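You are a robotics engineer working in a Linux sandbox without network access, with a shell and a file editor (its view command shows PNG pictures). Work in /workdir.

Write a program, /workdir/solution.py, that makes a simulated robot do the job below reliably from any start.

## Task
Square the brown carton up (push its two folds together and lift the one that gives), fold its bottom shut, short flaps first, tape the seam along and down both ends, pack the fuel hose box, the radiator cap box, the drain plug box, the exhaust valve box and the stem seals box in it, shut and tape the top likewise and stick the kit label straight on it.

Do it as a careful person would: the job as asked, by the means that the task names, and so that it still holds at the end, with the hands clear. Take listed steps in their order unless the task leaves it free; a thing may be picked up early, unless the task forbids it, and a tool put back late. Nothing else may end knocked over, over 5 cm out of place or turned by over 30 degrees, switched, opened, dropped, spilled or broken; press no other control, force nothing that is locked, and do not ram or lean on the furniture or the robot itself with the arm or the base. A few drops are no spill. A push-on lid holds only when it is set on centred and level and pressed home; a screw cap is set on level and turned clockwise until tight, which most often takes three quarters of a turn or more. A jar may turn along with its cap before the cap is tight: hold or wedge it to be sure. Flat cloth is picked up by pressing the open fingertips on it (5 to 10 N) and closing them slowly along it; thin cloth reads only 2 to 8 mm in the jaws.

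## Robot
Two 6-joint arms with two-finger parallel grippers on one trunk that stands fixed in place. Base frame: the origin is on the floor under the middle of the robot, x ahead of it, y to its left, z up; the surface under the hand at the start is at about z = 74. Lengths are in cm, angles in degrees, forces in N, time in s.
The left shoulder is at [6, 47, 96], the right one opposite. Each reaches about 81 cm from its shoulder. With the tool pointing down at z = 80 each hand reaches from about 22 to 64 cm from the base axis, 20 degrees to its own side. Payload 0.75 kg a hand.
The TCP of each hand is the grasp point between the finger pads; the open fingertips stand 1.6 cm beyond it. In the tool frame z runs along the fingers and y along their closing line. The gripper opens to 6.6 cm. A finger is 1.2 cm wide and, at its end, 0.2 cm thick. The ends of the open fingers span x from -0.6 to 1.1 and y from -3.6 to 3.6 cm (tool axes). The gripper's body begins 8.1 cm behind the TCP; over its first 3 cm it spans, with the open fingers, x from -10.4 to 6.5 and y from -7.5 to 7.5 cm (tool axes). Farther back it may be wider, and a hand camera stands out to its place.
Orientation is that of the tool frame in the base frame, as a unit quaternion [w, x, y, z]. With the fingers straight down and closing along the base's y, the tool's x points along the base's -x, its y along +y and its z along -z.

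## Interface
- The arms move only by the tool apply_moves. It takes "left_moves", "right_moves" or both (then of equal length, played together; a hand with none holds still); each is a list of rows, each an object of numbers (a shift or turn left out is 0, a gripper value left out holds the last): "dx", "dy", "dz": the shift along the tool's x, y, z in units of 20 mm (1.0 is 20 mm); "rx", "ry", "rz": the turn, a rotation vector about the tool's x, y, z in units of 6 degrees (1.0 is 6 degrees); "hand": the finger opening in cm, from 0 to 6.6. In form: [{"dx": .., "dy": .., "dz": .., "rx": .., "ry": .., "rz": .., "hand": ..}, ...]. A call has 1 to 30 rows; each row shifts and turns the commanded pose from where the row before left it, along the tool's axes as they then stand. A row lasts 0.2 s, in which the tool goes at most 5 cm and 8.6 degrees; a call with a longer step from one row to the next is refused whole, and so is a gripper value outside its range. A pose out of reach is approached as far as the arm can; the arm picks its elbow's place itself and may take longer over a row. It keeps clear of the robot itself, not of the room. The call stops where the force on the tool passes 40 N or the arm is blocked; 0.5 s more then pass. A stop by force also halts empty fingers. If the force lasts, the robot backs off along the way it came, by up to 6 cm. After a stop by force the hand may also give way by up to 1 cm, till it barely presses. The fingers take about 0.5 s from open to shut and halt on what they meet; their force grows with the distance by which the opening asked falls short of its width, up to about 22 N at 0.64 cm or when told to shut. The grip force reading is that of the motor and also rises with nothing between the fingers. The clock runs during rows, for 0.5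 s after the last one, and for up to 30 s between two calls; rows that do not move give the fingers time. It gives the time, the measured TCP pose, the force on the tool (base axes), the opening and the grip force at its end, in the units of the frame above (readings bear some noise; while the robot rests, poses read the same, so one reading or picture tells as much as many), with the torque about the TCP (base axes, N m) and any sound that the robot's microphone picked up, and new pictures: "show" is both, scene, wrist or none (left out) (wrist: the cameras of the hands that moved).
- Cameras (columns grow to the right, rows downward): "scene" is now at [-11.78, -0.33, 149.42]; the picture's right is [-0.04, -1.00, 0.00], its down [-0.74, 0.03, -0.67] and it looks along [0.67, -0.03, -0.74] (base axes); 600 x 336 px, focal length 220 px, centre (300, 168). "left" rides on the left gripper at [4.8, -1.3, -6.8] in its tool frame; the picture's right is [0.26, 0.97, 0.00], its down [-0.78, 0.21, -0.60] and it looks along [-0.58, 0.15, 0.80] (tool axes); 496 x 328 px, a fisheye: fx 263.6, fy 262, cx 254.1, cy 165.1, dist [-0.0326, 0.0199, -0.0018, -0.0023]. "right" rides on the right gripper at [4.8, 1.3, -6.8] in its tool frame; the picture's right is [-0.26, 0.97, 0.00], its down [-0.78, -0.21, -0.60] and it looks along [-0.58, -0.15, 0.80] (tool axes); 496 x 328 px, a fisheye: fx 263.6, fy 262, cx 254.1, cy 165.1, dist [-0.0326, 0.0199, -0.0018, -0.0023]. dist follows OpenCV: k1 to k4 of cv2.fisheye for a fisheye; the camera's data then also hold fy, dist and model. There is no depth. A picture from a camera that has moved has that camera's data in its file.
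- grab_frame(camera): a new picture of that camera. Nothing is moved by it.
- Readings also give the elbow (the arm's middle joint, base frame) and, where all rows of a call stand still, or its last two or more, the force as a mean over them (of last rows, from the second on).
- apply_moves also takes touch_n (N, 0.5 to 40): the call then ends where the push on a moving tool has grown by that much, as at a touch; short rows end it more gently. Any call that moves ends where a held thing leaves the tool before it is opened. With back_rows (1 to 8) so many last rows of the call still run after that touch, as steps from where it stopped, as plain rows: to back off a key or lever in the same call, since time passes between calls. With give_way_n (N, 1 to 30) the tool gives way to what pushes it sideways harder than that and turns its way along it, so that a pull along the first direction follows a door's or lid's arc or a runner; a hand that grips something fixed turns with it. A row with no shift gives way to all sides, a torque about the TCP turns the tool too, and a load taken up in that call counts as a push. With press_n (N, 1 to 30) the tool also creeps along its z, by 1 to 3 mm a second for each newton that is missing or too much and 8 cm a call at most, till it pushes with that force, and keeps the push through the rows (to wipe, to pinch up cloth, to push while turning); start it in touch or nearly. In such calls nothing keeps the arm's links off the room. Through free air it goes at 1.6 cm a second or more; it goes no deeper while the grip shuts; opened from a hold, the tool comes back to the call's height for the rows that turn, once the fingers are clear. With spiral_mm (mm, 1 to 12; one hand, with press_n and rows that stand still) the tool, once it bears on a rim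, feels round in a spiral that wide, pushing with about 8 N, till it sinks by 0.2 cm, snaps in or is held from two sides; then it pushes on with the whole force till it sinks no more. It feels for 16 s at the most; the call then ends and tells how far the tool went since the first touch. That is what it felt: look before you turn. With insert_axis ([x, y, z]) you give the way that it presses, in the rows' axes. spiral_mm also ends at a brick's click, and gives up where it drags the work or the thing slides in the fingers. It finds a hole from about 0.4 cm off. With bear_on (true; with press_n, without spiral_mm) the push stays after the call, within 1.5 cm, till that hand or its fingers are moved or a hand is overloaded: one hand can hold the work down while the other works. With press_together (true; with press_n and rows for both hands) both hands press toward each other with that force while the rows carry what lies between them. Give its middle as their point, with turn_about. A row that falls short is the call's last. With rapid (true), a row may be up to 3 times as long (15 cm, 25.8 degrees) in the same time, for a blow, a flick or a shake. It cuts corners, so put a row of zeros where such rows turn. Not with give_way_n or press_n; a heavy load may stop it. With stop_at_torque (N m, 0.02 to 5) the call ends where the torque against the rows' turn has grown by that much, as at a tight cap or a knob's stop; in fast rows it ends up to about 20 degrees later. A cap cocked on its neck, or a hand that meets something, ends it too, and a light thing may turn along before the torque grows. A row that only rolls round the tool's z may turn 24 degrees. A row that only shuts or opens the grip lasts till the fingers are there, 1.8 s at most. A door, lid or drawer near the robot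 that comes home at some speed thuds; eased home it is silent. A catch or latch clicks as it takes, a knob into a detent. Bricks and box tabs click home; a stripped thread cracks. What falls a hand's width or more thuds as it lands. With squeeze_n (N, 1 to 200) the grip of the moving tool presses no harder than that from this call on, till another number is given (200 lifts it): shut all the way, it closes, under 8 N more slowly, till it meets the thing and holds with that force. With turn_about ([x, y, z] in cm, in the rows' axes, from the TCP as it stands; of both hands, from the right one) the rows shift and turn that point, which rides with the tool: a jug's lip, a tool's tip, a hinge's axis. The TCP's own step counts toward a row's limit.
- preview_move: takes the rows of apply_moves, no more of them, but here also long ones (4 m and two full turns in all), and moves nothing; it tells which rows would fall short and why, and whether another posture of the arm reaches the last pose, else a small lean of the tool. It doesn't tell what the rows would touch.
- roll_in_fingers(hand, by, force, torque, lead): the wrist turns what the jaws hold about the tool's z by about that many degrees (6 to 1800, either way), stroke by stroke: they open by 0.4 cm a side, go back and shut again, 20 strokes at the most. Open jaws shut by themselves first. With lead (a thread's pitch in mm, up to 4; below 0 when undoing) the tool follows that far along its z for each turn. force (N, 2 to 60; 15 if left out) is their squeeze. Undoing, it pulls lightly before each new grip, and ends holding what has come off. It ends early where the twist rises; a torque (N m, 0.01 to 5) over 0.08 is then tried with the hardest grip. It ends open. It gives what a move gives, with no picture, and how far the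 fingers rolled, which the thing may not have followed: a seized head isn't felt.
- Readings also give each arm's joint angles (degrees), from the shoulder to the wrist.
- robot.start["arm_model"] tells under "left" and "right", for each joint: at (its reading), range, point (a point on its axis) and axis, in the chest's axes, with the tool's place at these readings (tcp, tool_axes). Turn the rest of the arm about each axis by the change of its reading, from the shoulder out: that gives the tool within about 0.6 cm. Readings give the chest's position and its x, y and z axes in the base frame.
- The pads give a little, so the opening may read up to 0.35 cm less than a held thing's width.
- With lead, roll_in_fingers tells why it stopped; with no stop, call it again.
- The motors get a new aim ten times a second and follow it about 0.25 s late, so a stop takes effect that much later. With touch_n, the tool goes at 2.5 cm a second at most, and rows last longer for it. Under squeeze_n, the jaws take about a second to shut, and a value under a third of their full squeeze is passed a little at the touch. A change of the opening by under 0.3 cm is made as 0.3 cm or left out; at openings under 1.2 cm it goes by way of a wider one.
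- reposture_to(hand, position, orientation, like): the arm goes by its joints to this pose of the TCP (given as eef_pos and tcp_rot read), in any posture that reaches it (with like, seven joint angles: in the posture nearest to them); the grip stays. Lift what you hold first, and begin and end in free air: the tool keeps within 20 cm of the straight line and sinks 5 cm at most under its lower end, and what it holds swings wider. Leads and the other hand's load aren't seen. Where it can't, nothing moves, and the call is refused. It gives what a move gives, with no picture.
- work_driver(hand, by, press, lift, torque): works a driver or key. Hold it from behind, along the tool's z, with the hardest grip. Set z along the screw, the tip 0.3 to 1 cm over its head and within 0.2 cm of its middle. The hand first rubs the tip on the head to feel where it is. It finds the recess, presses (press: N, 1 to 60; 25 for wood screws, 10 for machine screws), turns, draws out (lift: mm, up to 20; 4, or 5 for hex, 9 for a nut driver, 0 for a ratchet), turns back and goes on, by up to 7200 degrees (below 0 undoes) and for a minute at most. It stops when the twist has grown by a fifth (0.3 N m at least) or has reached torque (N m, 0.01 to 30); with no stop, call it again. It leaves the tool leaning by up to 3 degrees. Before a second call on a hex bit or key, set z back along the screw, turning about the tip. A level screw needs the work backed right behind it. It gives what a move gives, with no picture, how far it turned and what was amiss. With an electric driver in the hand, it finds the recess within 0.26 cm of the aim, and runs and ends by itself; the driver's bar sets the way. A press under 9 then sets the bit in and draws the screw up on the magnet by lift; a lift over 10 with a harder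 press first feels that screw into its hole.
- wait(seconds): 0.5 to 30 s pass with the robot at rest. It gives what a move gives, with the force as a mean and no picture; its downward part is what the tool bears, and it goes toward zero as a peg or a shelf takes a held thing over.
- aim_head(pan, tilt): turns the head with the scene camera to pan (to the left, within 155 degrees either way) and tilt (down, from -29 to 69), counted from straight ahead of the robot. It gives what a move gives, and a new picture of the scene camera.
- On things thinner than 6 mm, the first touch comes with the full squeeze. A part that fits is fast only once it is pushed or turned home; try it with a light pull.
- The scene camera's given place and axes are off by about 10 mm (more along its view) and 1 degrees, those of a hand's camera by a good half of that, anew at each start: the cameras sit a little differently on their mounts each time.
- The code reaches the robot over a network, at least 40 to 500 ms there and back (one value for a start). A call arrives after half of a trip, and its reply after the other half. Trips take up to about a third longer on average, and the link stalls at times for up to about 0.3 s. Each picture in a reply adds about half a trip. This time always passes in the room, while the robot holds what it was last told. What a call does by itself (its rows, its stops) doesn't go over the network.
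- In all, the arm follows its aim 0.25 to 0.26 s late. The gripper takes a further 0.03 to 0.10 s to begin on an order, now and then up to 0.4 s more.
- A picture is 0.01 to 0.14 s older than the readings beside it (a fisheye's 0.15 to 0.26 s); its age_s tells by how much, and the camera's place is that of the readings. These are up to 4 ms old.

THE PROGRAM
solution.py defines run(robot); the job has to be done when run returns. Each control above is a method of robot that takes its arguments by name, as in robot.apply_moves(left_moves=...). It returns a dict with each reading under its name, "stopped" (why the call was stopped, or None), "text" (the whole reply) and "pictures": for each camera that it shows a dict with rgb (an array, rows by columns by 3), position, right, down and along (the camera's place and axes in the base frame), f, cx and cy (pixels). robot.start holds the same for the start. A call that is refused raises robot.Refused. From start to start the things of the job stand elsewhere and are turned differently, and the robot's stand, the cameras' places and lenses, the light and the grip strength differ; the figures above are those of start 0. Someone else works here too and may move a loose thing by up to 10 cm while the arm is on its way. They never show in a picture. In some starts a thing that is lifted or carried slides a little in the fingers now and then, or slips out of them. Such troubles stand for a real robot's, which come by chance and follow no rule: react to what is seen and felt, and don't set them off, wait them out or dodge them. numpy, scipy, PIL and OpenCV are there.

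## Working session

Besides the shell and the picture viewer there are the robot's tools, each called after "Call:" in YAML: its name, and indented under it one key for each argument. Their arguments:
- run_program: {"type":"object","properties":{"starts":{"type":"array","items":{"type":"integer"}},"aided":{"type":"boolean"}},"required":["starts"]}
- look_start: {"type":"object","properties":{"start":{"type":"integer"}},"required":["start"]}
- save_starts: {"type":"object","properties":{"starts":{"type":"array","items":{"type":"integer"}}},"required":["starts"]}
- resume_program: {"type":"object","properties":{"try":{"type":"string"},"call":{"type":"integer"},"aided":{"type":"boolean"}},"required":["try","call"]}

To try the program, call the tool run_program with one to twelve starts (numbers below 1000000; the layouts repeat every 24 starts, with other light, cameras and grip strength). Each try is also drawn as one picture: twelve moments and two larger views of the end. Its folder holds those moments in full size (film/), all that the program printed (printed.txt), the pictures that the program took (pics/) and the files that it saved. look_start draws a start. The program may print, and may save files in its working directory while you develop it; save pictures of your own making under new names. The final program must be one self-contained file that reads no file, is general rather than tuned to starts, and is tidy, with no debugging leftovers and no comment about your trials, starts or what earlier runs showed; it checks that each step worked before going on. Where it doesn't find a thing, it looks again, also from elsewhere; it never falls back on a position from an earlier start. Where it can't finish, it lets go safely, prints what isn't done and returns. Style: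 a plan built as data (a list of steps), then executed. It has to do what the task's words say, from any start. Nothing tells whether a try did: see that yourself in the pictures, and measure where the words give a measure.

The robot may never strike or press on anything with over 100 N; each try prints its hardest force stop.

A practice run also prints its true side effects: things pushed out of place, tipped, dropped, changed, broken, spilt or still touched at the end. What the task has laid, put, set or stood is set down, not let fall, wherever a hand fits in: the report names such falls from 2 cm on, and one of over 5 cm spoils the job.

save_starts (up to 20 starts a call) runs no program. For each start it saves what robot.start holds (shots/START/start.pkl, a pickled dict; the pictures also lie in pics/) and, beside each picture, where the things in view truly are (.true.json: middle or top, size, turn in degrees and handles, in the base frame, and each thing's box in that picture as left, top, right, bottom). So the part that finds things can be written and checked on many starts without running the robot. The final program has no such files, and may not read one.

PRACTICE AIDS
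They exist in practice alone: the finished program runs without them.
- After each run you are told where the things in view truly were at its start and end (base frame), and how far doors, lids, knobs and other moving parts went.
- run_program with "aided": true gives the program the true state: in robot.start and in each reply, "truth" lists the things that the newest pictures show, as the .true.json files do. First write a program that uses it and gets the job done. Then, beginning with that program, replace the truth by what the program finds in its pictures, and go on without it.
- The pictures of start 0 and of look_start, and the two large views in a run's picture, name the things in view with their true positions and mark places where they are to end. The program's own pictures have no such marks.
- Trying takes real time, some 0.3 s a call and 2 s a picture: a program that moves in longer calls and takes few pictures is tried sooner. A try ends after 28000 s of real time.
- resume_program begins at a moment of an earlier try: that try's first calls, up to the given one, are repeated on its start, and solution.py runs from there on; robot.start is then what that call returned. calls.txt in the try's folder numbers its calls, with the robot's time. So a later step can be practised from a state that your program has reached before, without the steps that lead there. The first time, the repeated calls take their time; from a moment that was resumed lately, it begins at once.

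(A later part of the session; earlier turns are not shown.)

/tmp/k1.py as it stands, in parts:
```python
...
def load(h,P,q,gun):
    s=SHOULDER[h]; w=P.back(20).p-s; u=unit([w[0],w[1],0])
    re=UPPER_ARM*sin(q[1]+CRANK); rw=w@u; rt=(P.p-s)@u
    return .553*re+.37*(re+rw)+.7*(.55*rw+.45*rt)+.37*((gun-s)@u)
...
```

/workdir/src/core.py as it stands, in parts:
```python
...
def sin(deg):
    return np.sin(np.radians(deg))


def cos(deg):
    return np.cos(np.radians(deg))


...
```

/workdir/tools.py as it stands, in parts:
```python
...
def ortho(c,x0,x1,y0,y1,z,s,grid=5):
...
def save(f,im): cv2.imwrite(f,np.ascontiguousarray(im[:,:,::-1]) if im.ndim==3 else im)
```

```bash
cd /workdir && ls && cat b.sh show.sh && cat src/core.py
```

```text
b.sh
dry.py
mont.py
pics
runs
shots
show.sh
solution.py
src
start0
tools.py
v
#!/bin/bash
cd /workdir; cat src/core.py src/carton.py src/dbg.py "$@" > solution.py; python3 -c "import ast;ast.parse(open('/workdir/solution.py').read())"
#!/bin/bash
# show.sh [width] : print the last run and make a montage of its pictures
R=$(ls -d runs/* | tail -1); echo $R; cut -c1-${1:-160} $R/printed.txt | sed 's/ *$//' | grep -v '^$' | grep -v '^END\|^resumed'; tail -1 $R/calls.txt
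python3 - "$R" "${2:-3}" <<'PY'
import sys,glob
from PIL import Image,ImageDraw
fs=sorted(glob.glob(sys.argv[1]+'/pics/*.png')); fs=[f for f in fs if f.split('/')[-1][:3]!=fs[0].split('/')[-1][:3]]; cols=int(sys.argv[2]); ims=[]
for f in fs[-12:]:
    im=Image.open(f).convert('RGB')
    im=im.crop((160,65,440,250)).resize((560,370),Image.LANCZOS) if 'scene' in f else im.rotate(180).resize((560,370),Image.LANCZOS)
    ImageDraw.Draw(im).text((3,3),f.split('/')[-1],fill=(255,255,0)); ims.append(im)
if ims:
    W=Image.new('RGB',(560*min(cols,len(ims)),370*((len(ims)+cols-1)//cols)))
    for i,im in enumerate(ims): W.paste(im,((i%cols)*560,(i//cols)*370))
    W.save('v/a.png')
PY
import numpy as np
import cv2
from scipy.optimize import least_squares
from scipy.spatial.transform import Rotation

X, Y, Z = np.eye(3)
TABLE = 74.0
HANDS = ('left', 'right')


# ---------------------------------------------------------------- geometry

def vec(*v):
    return np.array(v, float)


def unit(v):
    v = np.asarray(v, float)
    return v / np.linalg.norm(v)


def sin(deg):
    return np.sin(np.radians(deg))


def cos(deg):
    return np.cos(np.radians(deg))


def heading(v):
    return np.degrees(np.arctan2(v[1], v[0]))


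def wrap(deg, period=360):
    return (deg + period / 2) % period - period / 2


def rot(axis, deg):
    return Rotation.from_rotvec(unit(axis) * np.radians(deg)).as_matrix()


def turn_vector(R):
    return np.degrees(Rotation.from_matrix(R).as_rotvec())


def turn_matrix(v):
    return Rotation.from_rotvec(np.radians(v)).as_matrix()


def frame(z, x=None, y=None):
    """The rotation with this z axis whose x (or y) axis is nearest to the one given."""
    z = unit(z)
    if x is None:
        x = np.cross(y, z)
    x = unit(np.asarray(x, float) - z * np.dot(x, z))
    return np.column_stack([x, np.cross(z, x), z])


class Pose:
    """A rigid transform: pose @ pose composes, pose @ points maps points."""

    def __init__(self, p=(0, 0, 0), R=np.eye(3)):
        self.p, self.R = np.array(p, float), np.array(R, float)

    def __matmul__(self, other):
        if isinstance(other, Pose):
            return Pose(self.p + self.R @ other.p, self.R @ other.R)
        return np.asarray(other, float) @ self.R.T + self.p

    def __add__(self, shift):
        return Pose(self.p + shift, self.R)

    def inv(self):
        return Pose(-self.R.T @ self.p, self.R.T)

    def back(self, distance):
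        return self + -distance * self.R[:, 2]

    def turned(self, axis, deg, about=None):
        about = self.p if about is None else np.asarray(about, float)
        R = rot(axis, deg)
        return Pose(about + R @ (self.p - about), R @ self.R)

    def toward(self, other, share):
        turn = turn_vector(self.R.T @ other.R)
        return Pose(self.p + share * (other.p - self.p), self.R @ turn_matrix(share * turn))

    def gap(self, other):
        return np.linalg.norm(self.p - other.p), np.linalg.norm(turn_vector(self.R.T @ other.R))


DOWN = frame(-Z, x=-X)
TIP = 1.6


def tip_at(point, R):
    """The TCP pose that has the fingertips at this point."""
    return Pose(point, R).back(TIP)


# ---------------------------------------------------------------- arms

SHOULDER = {'left': vec(6, 47, 96), 'right': vec(6, -47, 96)}
MIRROR = {'left': -1, 'right': 1}
UPPER_ARM, FOREARM, WRIST_TO_TCP, CRANK = 30.585, 30.0, 19.98, 11.227
JOINT_RANGE = np.array([[-175, 175], [-104, 70], [16, 178], [-175, 175], [-105, 126], [-175, 175]], float)


def joints_for(hand, pose, near=None):
    """The six joint angles for a TCP pose (wrist posture nearest to `near`), or None."""
    wrist = pose.back(WRIST_TO_TCP).p - SHOULDER[hand]
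    d = np.linalg.norm(wrist)
    if not 8 < d < UPPER_ARM + FOREARM:
        return None
    swing = heading(wrist)
    lean = heading((wrist[2], np.hypot(*wrist[:2])))
    upper = lean - CRANK - np.degrees(np.arccos((UPPER_ARM**2 + d * d - FOREARM**2) / (2 * UPPER_ARM * d)))
    fore = lean + np.degrees(np.arccos((FOREARM**2 + d * d - UPPER_ARM**2) / (2 * FOREARM * d)))
    M = (rot(Z, swing) @ rot(Y, fore)).T @ pose.R
    roll, bend, spin = heading(M[:, 2]), np.degrees(np.arccos(np.clip(M[2, 2], -1, 1))), heading((-M[2, 0], M[2, 1]))
    m = MIRROR[hand]
    q = vec(m * swing, upper, fore - upper, m * roll, bend, m * spin)
    if near is not None and abs(wrap(q[3] - near[3])) > 90:
        q[3:] = wrap(q[3] + 180), -bend, wrap(q[5] + 180)
    if near is not None:
        q[[3, 5]] = near[[3, 5]] + wrap(q[[3, 5]] - near[[3, 5]])
    return q


def pose_for(hand, q):
    """The TCP pose at these joint angles."""
    m = MIRROR[hand]
    swing = rot(Z, m * q[0])
    fore = swing @ rot(Y, q[1] + q[2])
    wrist = SHOULDER[hand] + UPPER_ARM * swing @ rot(Y, q[1] + CRANK) @ Z + FOREARM * fore @ Z
    return Pose(wrist, fore @ rot(Z, m * q[3]) @ rot(Y, q[4]) @ rot(Z, m * q[5])).back(-WRIST_TO_TCP)


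def swing(hand, start, goal, steps=12):
    """The poses on the way from start to goal when all joints turn evenly."""
    a, b = joints_for(hand, start), joints_for(hand, goal)
    return [pose_for(hand, a + (b - a) * (i + 1) / steps) for i in range(steps)]


def joint_room(q):
    """How many degrees the joints stay off their nearest limit."""
    return -99.0 if q is None else float(min((q - JOINT_RANGE[:, 0]).min(), (JOINT_RANGE[:, 1] - q).min()))


def in_step(paths, shift, turn):
    """Cuts the hands' paths into equally many steps of at most this shift and turn."""
    steps = {hand: [] for hand in paths}
    for leg in range(1, max(map(len, paths.values()))):
        ends = {hand: (path[min(leg, len(path)) - 1], path[min(leg, len(path) - 1)]) for hand, path in paths.items()}
        count = max(1, int(np.ceil((np.array([a.gap(b) for a, b in ends.values()]) / (shift, turn)).max() - 1e-6)))
        for hand, (a, b) in ends.items():
            steps[hand] += [a.toward(b, (i + 1) / count) for i in range(count)]
    return steps


class Trouble(Exception):
    """A step did not work."""


def sag_and_friction(hand, q, load):
    """Per joint, in degrees: how far gravity bends it off its command, and how far friction holds it back."""
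    m = MIRROR[hand]
    fore = rot(Z, m * q[0]) @ rot(Y, q[1] + q[2])
    tool = pose_for(hand, q).R[:, 2]
    levers = vec(sin(q[1] + CRANK), sin(q[1] + q[2]), tool @ rot(Z, m * q[0]) @ X)
    shoulder = levers @ (vec(1.13, 0.68, 0.29) + load * vec(0.29, 0.29, 0.19))
    elbow = levers @ (vec(0, 0.44, 0) + load * vec(0, 0.29, 0.19))
    droop = np.cross(Z, tool)
    sag = vec(0, shoulder, elbow, 0.4 * m * droop @ fore[:, 2], 0.13 * droop @ fore @ rot(Z, m * q[3]) @ Y, 0)
    return sag, vec(0.15, 0.35 + 0.48 * abs(shoulder), 0.1 + 0.8 * abs(elbow), 0.15, 0.15, 0.15)


class Rig:
    """The robot, driven by absolute poses; the commands lead the soft joints by their sag and friction."""

    def __init__(self, robot):
        self.robot, self.reply = robot, robot.start
        self.load = dict.fromkeys(HANDS, 0.0)
        self.heard = ''
        self._rebase()

    def _rebase(self):
        self.aim = {hand: self.pose(hand) for hand in HANDS}
        self.sent = dict(self.aim)
        self.lead = {hand: np.zeros(6) for hand in HANDS}

    def pose(self, hand):
        w, x, y, z = self.reply[hand + '_tcp_rot']
        return Pose(self.reply[hand + '_eef_pos'], Rotation.from_quat([x, y, z, w]).as_matrix())

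    def joints(self, hand):
        return np.delete(self.reply[hand + '_joint angles'], 2)

    def force(self, hand):
        return np.array(self.reply[hand + '_force'])

    def opening(self, hand):
        return self.reply[hand + '_gripper_width']

    def lag(self, hand):
        """By how much something holds the hand back from its aim."""
        return self.pose(hand).p - self.aim[hand].p

    def anchor(self, hand, pose):
        """Goes to a pose in free air by an absolute command, from which later rows count."""
        q = joints_for(hand, pose)
        sent = pose_for(hand, q - sag_and_friction(hand, q, self.load[hand])[0])
        x, y, z, w = Rotation.from_matrix(sent.R).as_quat()
        self.reply = self.robot.reposture_to(hand=hand, position=sent.p.tolist(), orientation=[w, x, y, z],
                                             like=np.insert(q, 2, 0).tolist())
        self.aim[hand], self.sent[hand], self.lead[hand] = pose, sent, np.zeros(6)

    def _command(self, hand, track):
        """The commands that make the hand follow a track of poses."""
        q, commands = joints_for(hand, self.aim[hand], self.joints(hand)), []
        for pose in track:
            before, q = q, joints_for(hand, pose, q)
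            if joint_room(q) < 2:
                raise Trouble(f'the {hand} hand cannot reach {np.round(pose.p)} {q}')
            sag, friction = sag_and_friction(hand, q, self.load[hand])
            self.lead[hand] = np.clip(self.lead[hand] + (q - before) / 0.25, -1, 1)
            commands.append(pose_for(hand, q - sag + friction * self.lead[hand]))
        return commands

    def move(self, paths, speed=15.0, spin=35.0, grip=None, rest=0, **options):
        """Leads each hand of `paths` through its poses, in step; tells why it stopped early, if it did."""
        paths = {hand: [self.aim[hand]] + (path if isinstance(path, list) else [path]) for hand, path in paths.items()}
        tracks = in_step(paths, 0.2 * speed, 0.2 * spin)
        commands = in_step({hand: [self.sent[hand]] + self._command(hand, tracks[hand]) for hand in paths}, 4.8, 8.3)
        rows = {}
        for hand, poses in commands.items():
            poses = [self.sent[hand]] + poses + poses[-1:] * rest
            rows[hand] = [self._row(a.inv() @ b, (grip or {}).get(hand)) for a, b in zip(poses, poses[1:])]
            self.aim[hand], self.sent[hand] = paths[hand][-1], poses[-1]
        self.heard = ''
        for first in range(0, len(poses) - 1, 30):
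            self.reply = self.robot.apply_moves(**{hand + '_moves': rows[hand][first:first + 30] for hand in rows}, **options)
            self.heard += ' '.join(line for line in self.reply['text'].splitlines() if line.startswith('heard'))
            if self.reply['stopped']:
                self._rebase()
                return self.reply['stopped']
        return None

    @staticmethod
    def _row(step, opening):
        row = dict(zip(('dx', 'dy', 'dz', 'rx', 'ry', 'rz'), map(float, [*step.p / 2, *turn_vector(step.R) / 6])))
        return row if opening is None else {**row, 'hand': float(opening)}

    def grip(self, openings, **options):
        return self.move({hand: self.aim[hand] for hand in openings}, grip=openings, rest=1, **options)
```

```bash
cd /workdir && cat src/carton.py src/dbg.py src/gun.py && ls src && cat dry.py tools.py mont.py
```

```text
# ---------------------------------------------------------------- the carton

LENGTH, WIDTH, CARD, FLAP = 24.0, 17.0, 0.35, 8.6
WALLS = ('front', 'right', 'back', 'left')
HINGE_HEIGHT = {'front': 5.08, 'back': 5.08, 'right': 4.7, 'left': 4.7}
ENDS = {'bottom': -1, 'top': 1}


class Carton:
    """Own axes: x toward the left wall, y from front to back, z from bottom to top; origin in the middle."""

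    def __init__(self, pose, square=90.0, flaps=None):
        self.pose, self.square = pose, square
        self.flaps = {(wall, end): 0.0 for wall in WALLS for end in ENDS} | (flaps or {})

    def wall(self, name):
        """Own-axes middle, direction along, outward normal and length of a wall."""
        side = vec(-cos(self.square), sin(self.square), 0)
        middle, along, length = {'front': (-side * WIDTH / 2, X, LENGTH), 'back': (side * WIDTH / 2, -X, LENGTH),
                                 'left': (X * LENGTH / 2, side, WIDTH), 'right': (-X * LENGTH / 2, -side, WIDTH)}[name]
        out = np.cross(along, Z)
        return middle + out * CARD / 2, along, out, length

    def flap(self, name, end):
        """Own-axes middle of the hinge, direction along it, direction to the free edge and length of a flap."""
        middle, along, out, length = self.wall(name)
        angle = self.flaps[name, end]
        return middle + Z * ENDS[end] * HINGE_HEIGHT[name], along, Z * ENDS[end] * cos(angle) - out * sin(angle), length - 0.6

np.set_printoptions(precision=2, suppress=True, linewidth=200)
KNOWN = ('stopped','text','clock','truth','pictures','chest position','chest axes','head pan, tilt','stops so far')
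def rep(g, tag, hands=HANDS):
    for h in ([hands] if isinstance(hands,str) else hands):
        P = g.pose(h); A = g.aim[h]
        print(f'{tag} {h[0]} t{g.reply["clock"]:.0f} e', (P.p - A.p).round(1), 'F', g.force(h).round(), 'w', g.opening(h), end='  ')
    print()
    extra = [l for l in g.reply['text'].split('\n') if not l.startswith(KNOWN + ('left_','right_','left joints','right joints'))]
    if extra or g.reply['stopped']: print('   !!', g.reply['stopped'], extra)
def truth(g):
    return {t['name'].replace('brown carton ', ''): t for t in g.reply.get('truth', [])}
def tr(g, *names):
    T = truth(g); s = ''
    for n, t in T.items():
        if 'now' in t: s += ''.join(w[0] for w in n.split()).upper() + f'={t["now"]:.1f} '
    for n in ('brown carton',) + names:
        if n in T: s += f' | {n} ' + str({k: v for k, v in T[n].items() if k in ('centre', 'yaw', 'tilt', 'handles')})
    print('     T:', s)
def snap(g, *cams):
    for c in cams or ('scene',):
        r = g.robot.grab_frame(camera=c)
        if 'truth' in r: g.reply['truth'] = r['truth']

import pickle, glob, os, copy, traceback
def _key(r): return (r['clock'], tuple(r['left_eef_pos']), tuple(r['right_eef_pos']))
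class Spy:
    def __init__(s, robot):
        s._r = robot; s.start = s.last = robot.start; s.Refused = robot.Refused; s.n = 0; s.g = None; s.mem = {}; s.truth = {}
    def dump(s):
        if s.g is not None:
            with open('state2.pkl', 'ab') as f: pickle.dump((_key(s.last), s.n, {h: (a.p, a.R) for h, a in s.g.aim.items()}, s.mem, s.truth, {h: (a.p, a.R) for h, a in s.g.sent.items()}, s.g.lead, s.g.load), f)
    def __getattr__(s, name):
        f = getattr(s._r, name)
        def call(**kw):
            r = f(**kw); s.n += 1
            if 'left_eef_pos' in r: s.last = r
            new = {t['name']: t for t in r.get('truth', [])}
            if sum('carton' in n for n in new) >= 4: s.truth = {n: t for n, t in s.truth.items() if 'carton' not in n}
            s.truth.update(new); s.dump()
            return r
        return call
def run(robot):
    spy = Spy(robot); g = Rig(spy)
    if robot.start['clock'] > 0:
        k = _key(robot.start); best = None
        for fn in sorted(glob.glob('../*/state2.pkl') + glob.glob('../01[0-7]*/state.pkl'))[::-1][:80]:
            with open(fn, 'rb') as f:
                while True:
                    try: e = pickle.load(f)
                    except EOFError: break
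                    d = abs(e[0][0] - k[0]) * 0.1 + np.abs(np.array(e[0][1:]) - np.array(k[1:])).sum()
                    if best is None or d < best[0] + 1e-9: best = (d, e, fn)
            if best and best[0] < 1e-6: break
        print('resumed', best and (best[0], best[1][1], best[2]))
        if best and best[0] < 0.5:
            e = best[1]; g.aim = {h: Pose(*a) for h, a in e[2].items()}; spy.mem = e[3]; spy.n = e[1]
            if len(e) > 5: g.sent = {h: Pose(*a) for h, a in e[5].items()}; g.lead, g.load = e[6:8]
            else: g.sent = dict(g.aim)
    spy.g = g
    try: main(g, spy.mem)
    except Trouble as e: print('TROUBLE', e)
    finally: spy.dump(); print('END call', spy.n, ' ' * 3000)

def true_carton(g, guess=None):
    T = truth(g) if not isinstance(g, dict) else g
    sq = [T[w + ' wall']['now'] if w != 'back' else 180 - T['back wall']['now'] for w in WALLS if w + ' wall' in T]
    fl = {(w, e): T[f'{w} {e} flap']['now'] for w in WALLS for e in ENDS if f'{w} {e} flap' in T}
    c = Carton(Pose(), sq[0] if sq else 90, fl); A = []; B = []
    if 'brown carton' in T: A.append(c.wall('front')[0]); B.append(T['brown carton']['centre'])
    for w in WALLS:
        if w + ' wall' in T: A.append(c.wall(w)[0]); B.append(T[w + ' wall']['centre'])
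    for (w, e) in fl:
        h, al, d, _ = c.flap(w, e); t = T[f'{w} {e} flap']
        A += [h, h + d * FLAP / 2]; B += [t['pivot'], t['centre']]
    if len(A) < 4: return None
    A = np.array(A); B = np.array(B)
    R = Rotation.align_vectors(B - B.mean(0), A - A.mean(0))[0].as_matrix()
    c.pose = Pose(B.mean(0) - R @ A.mean(0), R); c.res = np.abs(c.pose @ A - B).max(); c.seen = fl; c.sq_seen = bool(sq)
    return c
def cstr(c):
    seen = getattr(c, 'seen', c.flaps)
    f = lambda e: ' '.join(f'{w[0]}{c.flaps[w, e]:.0f}' for w in WALLS if (w, e) in seen)
    return f'p {c.pose.p} u {c.pose.R[:,0]} w {c.pose.R[:,2]} sq {c.square:.1f} bot[{f("bottom")}] top[{f("top")}]'
def tr(g, *names):
    T = truth(g); c = true_carton(g)
    s = cstr(c) + (f' res {c.res:.2f}' if c.res > 0.25 else '') if c else 'no carton'
    for n in names:
        if n in T: s += f' | {n[:8]} ' + ' '.join(str(v) for k, v in T[n].items() if k in ('centre', 'yaw', 'tilt', 'handles'))
    print('     T:', s)

def gun_grip(psi, side=1, a=18.5, depth=0.0):
    return Pose([3.3, a, 0], frame([0,-cos(psi),-sin(psi)], x=side*vec(0,sin(psi),-cos(psi)))).back(-depth)
def gun_at(p, d, lean):
    a=Z*cos(lean)+d*sin(lean); c=np.cross(-d,Z)
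    return Pose(p, frame(c,y=a))
def gs(g):
    t=truth(g).get('red tape gun')
    print('     G:', t and (t['centre'],t['yaw'],t['tilt'],t['handles'], 'in tool', g.pose('right').inv()@np.array([t['centre'],t['handles'][0]]).round(1).tolist()), [(n,t) for n,t in truth(g).items() if 'tape' in n and 'gun' not in n])
def topframe(g):
    snap(g); c=true_carton(g); tr(g)
    return Pose(c.pose.p+5.08*Z,rot(Z,wrap(heading(c.pose.R[:,0]),180)))
def true_gun(g, guess):
    t=truth(g).get('red tape gun')
    if not t: return None
    def f(x):
        P=Pose(guess.p+x[:3],turn_matrix(x[3:])@guess.R)
        m=-P.R[:,1]
        return np.r_[P@[5,14.1,0]-t['centre'],P@[3.3,23.4,0]-t['handles'][0],0.1*wrap(heading(m)-t['yaw'])*np.hypot(*m[:2]),0.1*(np.degrees(np.arccos(P.R[2,2]))-t['tilt']),x[3:]*0.002]
    x=least_squares(f,np.zeros(6)+.01).x
    return Pose(guess.p+x[:3],turn_matrix(x[3:])@guess.R)
def gk(g,K,Kg):
    P=true_gun(g,g.pose('right')@Kg.inv())
    if P is None: print('     G: none'); return None
    Q=K.inv()@P; H=P.inv()@g.pose('right')
    print('     G: roller',Q.p,'lean %.0f'%heading((Q.R[2,1],-Q.R[0,1])),'c',Q.R[:,2],'| tcp',H.p,'z',H.R[:,2])
    return H
def view(hand, target, eye, up=Z):
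    m=-1 if hand=='left' else 1
    cam=Pose([4.8,1.3*m,-6.8],frame([-0.58,-0.15*m,0.8],x=[-0.26*m,0.97,0]))
    return Pose(eye,frame(np.array(target,float)-eye,y=up))@cam.inv()
def heard(g):
    return ' '.join(l for l in g.reply['text'].split('\n') if l.startswith('heard')) + (' STOP '+g.reply['stopped'][:60] if g.reply['stopped'] else '')
def gq(g,K,Kg,tag,cam='scene'):
    hd=heard(g); F=g.force('right'); T=np.array(g.reply['right_torque']); snap(g,cam)
    c=true_carton(g); P=true_gun(g,g.pose('right')@Kg.inv())
    K2=Pose(c.pose.p+5.08*Z,K.R) if c else K
    s=f'{tag} F{(K.R.T@F).round(1)} T{(K.R.T@T)[1]:.2f} dK{(K.R.T@(K2.p-K.p))[:2].round(1)}'
    if P is not None:
        Q=K2.inv()@P; s+=f' roller{Q.p.round(1)} lean {heading((Q.R[2,1],Q.R[0,1])):.0f} c{Q.R[:,2]}'
    print(s,hd)
    return P is not None and P.inv()@g.pose('right')
def resync(g,h,P):
    x,y,z,w=Rotation.from_matrix(P.R).as_quat()
    g.reply=g.robot.reposture_to(hand=h,position=P.p.tolist(),orientation=[w,x,y,z],like=g.reply[h+'_joint angles']); g.aim[h]=P
def away(h,p,t,cam=-1):
    u=unit((np.array(p)-SHOULDER[h])*[1,1,0]); return frame(u*sin(t)-Z*cos(t),x=cam*(u*cos(t)+Z*sin(t)))
def jac(h,q):
    P=pose_for(h,q); J=[]
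    for i in range(6):
        Q=pose_for(h,q+np.eye(6)[i]*0.01); J.append(np.r_[(Q.p-P.p)/100,np.radians(turn_vector(Q.R@P.R.T))]/np.radians(0.01))
    return np.array(J)
def jq(g,h,tag=''):
    q=g.joints(h); qa=joints_for(h,g.aim[h],q); qm=joints_for(h,g.pose(h),q)
    print(tag,'q',q[1:3].round(),'dq',(qm-qa).round(1),'tau',(jac(h,q)@np.r_[g.force(h),g.reply[h+'_torque']]).round(1),'ez %.1f'%(g.pose(h).p-g.aim[h].p)[2],heard(g))
carton.py
core.py
dbg.py
e1.py
e2.py
explore_base.py
gun.py
#!/usr/bin/env python3
# dry.py RUN [n]: kinematic dry run of solution.py from the n-th last saved state of RUN, truth frozen
import sys,glob,pickle,json,os,io,contextlib
ns={}; exec(open('/workdir/solution.py').read(),ns); globals().update({k:v for k,v in ns.items() if k[0]!='_'})
R=glob.glob(f'/workdir/runs/{sys.argv[1]}*')[0]
calls=[l.split() for l in open(R+'/calls.txt') if l[0].isdigit()]
t=float(calls[-1][1]) if len(sys.argv)<3 else [float(c[1]) for c in calls if c[0]==sys.argv[2]][0]
es=[]
with open(R+'/state2.pkl','rb') as f:
    while True:
        try: es.append(pickle.load(f))
        except EOFError: break
e=min(es[::-1],key=lambda e:abs(e[0][0]-t)); T={}
T=e[4] if len(e)>4 else {}
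if not T: ns['true_carton']=lambda g: Carton(Pose([36.7,-9.4,87.6],frame(-Z,x=[-.94,.33,0]))); ns['tr']=lambda g: None; ns['gk']=lambda g,K,Kg: Kg
class Fake:
    Refused=ValueError
    def __init__(s): s.P={h:Pose(*a) for h,a in e[2].items()}; s.q={h:joints_for(h,s.P[h]) for h in HANDS}; s.w={h:2.0 for h in HANDS}; s.start=s.r(); s.n=0; s.room=99
    def r(s):
        d={'clock':0,'stopped':None,'text':'clock','truth':list(T.values())}
        for h,P in s.P.items():
            s.q[h]=joints_for(h,P,s.q[h]); x,y,z,w=Rotation.from_matrix(P.R).as_quat()
            d.update({h+'_eef_pos':P.p,h+'_tcp_rot':[w,x,y,z],h+'_joint angles':np.insert(s.q[h],2,0),h+'_force':[0,0,0],h+'_torque':[0,0,0],h+'_gripper_width':s.w[h]})
        return d
    def apply_moves(s,**k):
        for h in HANDS:
            for r in k.get(h+'_moves',[]):
                s.P[h]=s.P[h]@Pose(2*vec(r['dx'],r['dy'],r['dz']),turn_matrix(6*vec(r['rx'],r['ry'],r['rz']))); s.r(); s.room=min(s.room,joint_room(s.q[h]))
        return s.r()
    def reposture_to(s,hand,position,orientation,**k):
        w,x,y,z=orientation; s.P[hand]=Pose(position,Rotation.from_quat([x,y,z,w]).as_matrix()); s.q[hand]=None; return s.r()
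    def __getattr__(s,n): return lambda **k: s.r()
f=Fake()
with contextlib.redirect_stdout(io.StringIO()):
    try: main(Rig(f),e[3]); msg=f'dry ok, room {f.room:.0f}'
    except Trouble as x:
        import traceback; msg='DRY FAIL '+str(x)+' '+str([l.lineno-main.__code__.co_firstlineno+1 for l in traceback.extract_tb(x.__traceback__) if l.name=='main'])
print(msg)
import numpy as np, cv2, json, glob
from scipy.spatial.transform import Rotation as Rot
np.set_printoptions(precision=2,suppress=True,linewidth=170)
def load(f):
    d=json.load(open(f[:-4]+'.json')); d={k:(np.array(v) if isinstance(v,list) else v) for k,v in d.items()}
    d['rgb']=cv2.imread(f)[:,:,::-1].copy(); return d
def project(c,P):
    P=np.asarray(P,float); Q=(P-c['position'])@np.column_stack([c['right'],c['down'],c['along']])
    if 'dist' in c:
        r=np.hypot(Q[...,0],Q[...,1])+1e-9; t=np.arctan2(r,Q[...,2]); k=c['dist']
        td=t*(1+k[0]*t**2+k[1]*t**4+k[2]*t**6+k[3]*t**8); td=np.where(t>1.4,10,td)
        return np.stack([c['cx']+c['f']*td*Q[...,0]/r,c['cy']+c['fy']*td*Q[...,1]/r],-1)
    return np.stack([c['cx']+c['f']*Q[...,0]/Q[...,2],c['cy']+c['f']*Q[...,1]/Q[...,2]],-1)
def ortho(c,x0,x1,y0,y1,z,s,grid=5):
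    xs=x1-np.arange(int((x1-x0)*s))/s; ys=y1-np.arange(int((y1-y0)*s))/s
    P=np.stack([*np.meshgrid(xs,ys,indexing='ij'),np.full((len(xs),len(ys)),z)],-1)
    uv=project(c,P).astype(np.float32)-0.5
    im=cv2.remap(c['rgb'],uv[...,0],uv[...,1],cv2.INTER_CUBIC)
    if grid:
        for x in range(int(np.ceil(x0/grid))*grid,int(x1)+1,grid):
            r=int((x1-x)*s); im[min(r,len(im)-1),::3]=(0,255,255); cv2.putText(im,str(x),(2,r-2),0,0.4,(0,255,255))
        for y in range(int(np.ceil(y0/grid))*grid,int(y1)+1,grid):
            r=int((y1-y)*s); im[::3,min(r,im.shape[1]-1)]=(0,255,255); cv2.putText(im,str(y),(r+2,12),0,0.4,(0,255,255))
    return im
def save(f,im): cv2.imwrite(f,np.ascontiguousarray(im[:,:,::-1]) if im.ndim==3 else im)
#!/usr/bin/env python3
# usage: mont.py out cols scale rot files...
import sys
from PIL import Image, ImageDraw
out,cols,sc,rot=sys.argv[1],int(sys.argv[2]),float(sys.argv[3]),int(sys.argv[4]); fs=sys.argv[5:]
ims=[]
for f in fs:
    crop=None
    if '@' in f: f,c=f.split('@'); crop=tuple(map(int,c.split(',')))
    im=Image.open(f).convert('RGB')
    if crop: im=im.crop(crop)
    if rot and 'scene' not in f and 'film' not in f: im=im.rotate(180)
    im=im.resize((int(im.width*sc),int(im.height*sc)),Image.LANCZOS)
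    ImageDraw.Draw(im).text((3,3),'/'.join(f.split('/')[-3::2]),fill=(255,255,0)); ims.append(im)
w=max(i.width for i in ims);h=max(i.height for i in ims)
W=Image.new('RGB',(w*min(cols,len(ims)),h*((len(ims)+cols-1)//cols)))
for i,im in enumerate(ims): W.paste(im,((i%cols)*w,(i//cols)*h))
W.save(out)
```

View /workdir/start0/pics/000_scene.png

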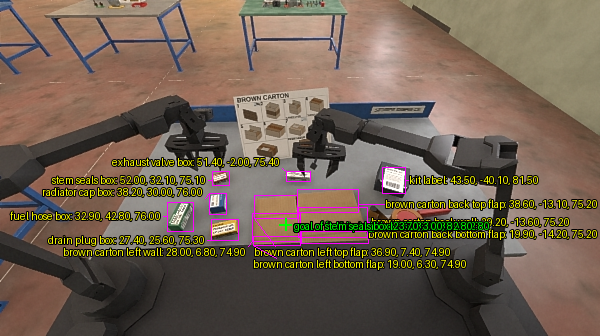

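```bash
cd /workdir && ls runs | tail -50 | tr '\n' ' '; ls runs/043*; ls v; python3 -c "
import json
d=json.load(open('shots/5/pics/000_scene.true.json'))
for t in d['things']: print(t)
"; ls shots/5 shots/5/pics
```

```text
003_start16 004_start5 005_start5 006_start5 007_start5 008_start5 009_start5 010_start5 011_start5 012_start5 013_start5 014_start5 015_start5 016_start5 017_start5 018_start5 019_start5 020_start5 021_start5 022_start5 023_start5 024_start5 025_start5 026_start5 027_start5 028_start5 029_start5 030_start5 031_start5 032_start5 033_start5 034_start5 035_start5 036_start5 037_start5 038_start5 039_start5 040_start5 041_start5 042_start5 043_start5 044_start30 044_start5 044_start77 045_start5 calls.txt
film
film.png
pics
printed.txt
solution.py
state2.pkl
a.png
m0.png
m1.png
{'name': 'brown carton', 'centre': [38.5, 8.5, 74.2], 'size': [24.0, 10.1, 0.4], 'yaw': -90.0, 'tilt': 0, 'foot_top_z': [74.0, 74.3]}
{'name': 'fuel hose box', 'centre': [31.5, 28.2, 76.0], 'size': [10.0, 4.5, 4.0], 'yaw': 21.0, 'tilt': 0, 'foot_top_z': [74.0, 78.0], 'box': [194, 197, 217, 233]}
{'name': 'brown carton inside', 'top': [34.0, 8.5, 82.8], 'size': [22.8, 15.8], 'yaw': -90.0}
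{'name': 'radiator cap box', 'centre': [42.8, 32.2, 76.0], 'size': [6.2, 5.5, 4.0], 'yaw': 180.0, 'tilt': 0, 'foot_top_z': [74.0, 78.0], 'box': [189, 176, 211, 197]}
{'name': 'drain plug box', 'centre': [57.0, 28.3, 75.3], 'size': [9.0, 4.8, 2.6], 'yaw': -42.0, 'tilt': 0, 'foot_top_z': [74.0, 76.6], 'box': [205, 146, 232, 169]}
{'name': 'exhaust valve box', 'centre': [46.1, 44.4, 75.4], 'size': [10.5, 2.8, 2.8], 'yaw': -96.0, 'tilt': 0, 'foot_top_z': [74.0, 76.8], 'box': [151, 175, 185, 187]}
{'name': 'stem seals box', 'centre': [26.6, 38.4, 75.1], 'size': [6.0, 4.5, 2.2], 'yaw': 62.0, 'tilt': 0, 'foot_top_z': [74.0, 76.2], 'box': [157, 220, 184, 243]}
{'name': 'kit label', 'centre': [53.5, -40.5, 81.5], 'size': [7.6, 11.4, 0.0], 'yaw': -90.0, 'tilt': 0, 'foot_top_z': [81.4, 81.6]}
{'name': 'brown carton back bottom flap', 'centre': [29.1, -8.5, 75.2], 'handles': [[25.6, -12.4, 75.2]], 'moves': 'turns', 'axis': [0.0, -1.0, 0.0], 'pivot': [33.4, -8.5, 75.2], 'now': 0.0, 'shut_open': [90.0, 0.0], 'box': [284, 205, 360, 232]}
{'name': 'brown carton back wall', 'centre': [38.5, -8.5, 75.2], 'moves': 'turns', 'axis': [-1.0, 0.0, 0.0], 'pivot': [38.5, -20.5, 75.0], 'now': 178.0, 'shut_open': [90.0, 0.0], 'box': [283, 180, 356, 208]}
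{'name': 'brown carton front bottom flap', 'centre': [29.1, 8.5, 74.2], 'handles': [[25.6, 12.4, 74.2]], 'moves': 'turns', 'axis': [0.0, 1.0, 0.0], 'pivot': [33.4, 8.5, 74.2], 'now': 0.0, 'shut_open': [90.0, 0.0], 'box': [229, 209, 305, 236]}
{'name': 'brown carton left bottom flap', 'centre': [29.5, 12.0, 74.9], 'handles': [[26.0, 9.3, 75.0]], 'moves': 'turns', 'axis': [0.0, -1.0, 0.03], 'pivot': [33.8, 12.0, 74.9], 'now': 0.0, 'shut_open': [90.0, 0.0], 'box': [229, 207, 282, 234]}
{'name': 'brown carton left wall', 'centre': [38.5, 12.0, 74.9], 'moves': 'turns', 'axis': [-1.0, 0.0, 0.0], 'pivot': [38.5, 3.5, 75.0], 'now': 2.0, 'shut_open': [90.0, 0.0], 'box': [231, 184, 283, 210]}
{'name': 'brown carton back top flap', 'centre': [47.9, -8.5, 75.2], 'handles': [[51.4, -8.5, 75.2]], 'moves': 'turns', 'axis': [0.0, 1.0, 0.0], 'pivot': [43.6, -8.5, 75.2], 'now': 0.0, 'shut_open': [90.0, 0.0], 'box': [286, 162, 350, 183]}
{'name': 'brown carton front top flap', 'centre': [47.9, 8.5, 74.2], 'handles': [[51.4, 8.5, 74.2]], 'moves': 'turns', 'axis': [0.0, -1.0, 0.0], 'pivot': [43.6, 8.5, 74.2], 'now': 0.0, 'shut_open': [90.0, 0.0]}
{'name': 'brown carton left top flap', 'centre': [47.5, 12.0, 74.9], 'handles': [[51.0, 12.0, 74.9]], 'moves': 'turns', 'axis': [0.0, 1.0, -0.03], 'pivot': [43.2, 12.0, 74.9], 'now': 0.0, 'shut_open': [90.0, 0.0], 'box': [236, 166, 282, 186]}
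shots/5:
pics
start.pkl

shots/5/pics:
000_left.json
000_left.png
000_left.true.json
000_right.json
000_right.png
000_right.true.json
000_scene.json
000_scene.png
000_scene.true.json
```

```bash
cd /workdir && cat > lay.py <<'E'
import json,numpy as np,cv2,glob
from tools import *
ims=[]
for s in range(24):
    c=load(f'shots/{s}/pics/000_scene.png'); S=2.6
    x0,x1,y0,y1=5,85,-75,85
    im=ortho(c,x0,x1,y0,y1,74.5,S,grid=0)
    im=np.clip(im*(110/np.median(im)),0,255).astype(np.uint8)
    px=lambda p:(int((y1-p[1])*S),int((x1-p[0])*S))
    T={}
    for cam in ('scene','left','right'):
        for t in json.load(open(f'shots/{s}/pics/000_{cam}.true.json'))['things']: T[t['name']]=t
    for n,t in T.items():
        if 'size' in t and 'centre' in t:
            a=np.radians(t['yaw']); u=np.array([np.cos(a),np.sin(a)]); v=np.array([-u[1],u[0]])
            P=[np.array(t['centre'][:2])+u*t['size'][0]/2*i+v*t['size'][1]/2*j for i,j in((1,1),(1,-1),(-1,-1),(-1,1))]
            cv2.polylines(im,[np.array([px(p) for p in P])],True,(255,255,0),1)
    for x in (20,40,60):
        for y in range(-60,81,20): cv2.circle(im,px((x,y)),1,(0,255,255),-1)
    cv2.putText(im,str(s),(3,14),0,0.5,(255,255,255))
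    ims.append(im)
for k in range(2):
    save(f'v/m{k}.png',np.vstack([np.hstack(ims[k*12+r*3:k*12+r*3+3]) for r in range(4)]))
E
python3 lay.py
```

```text
(no output)
```

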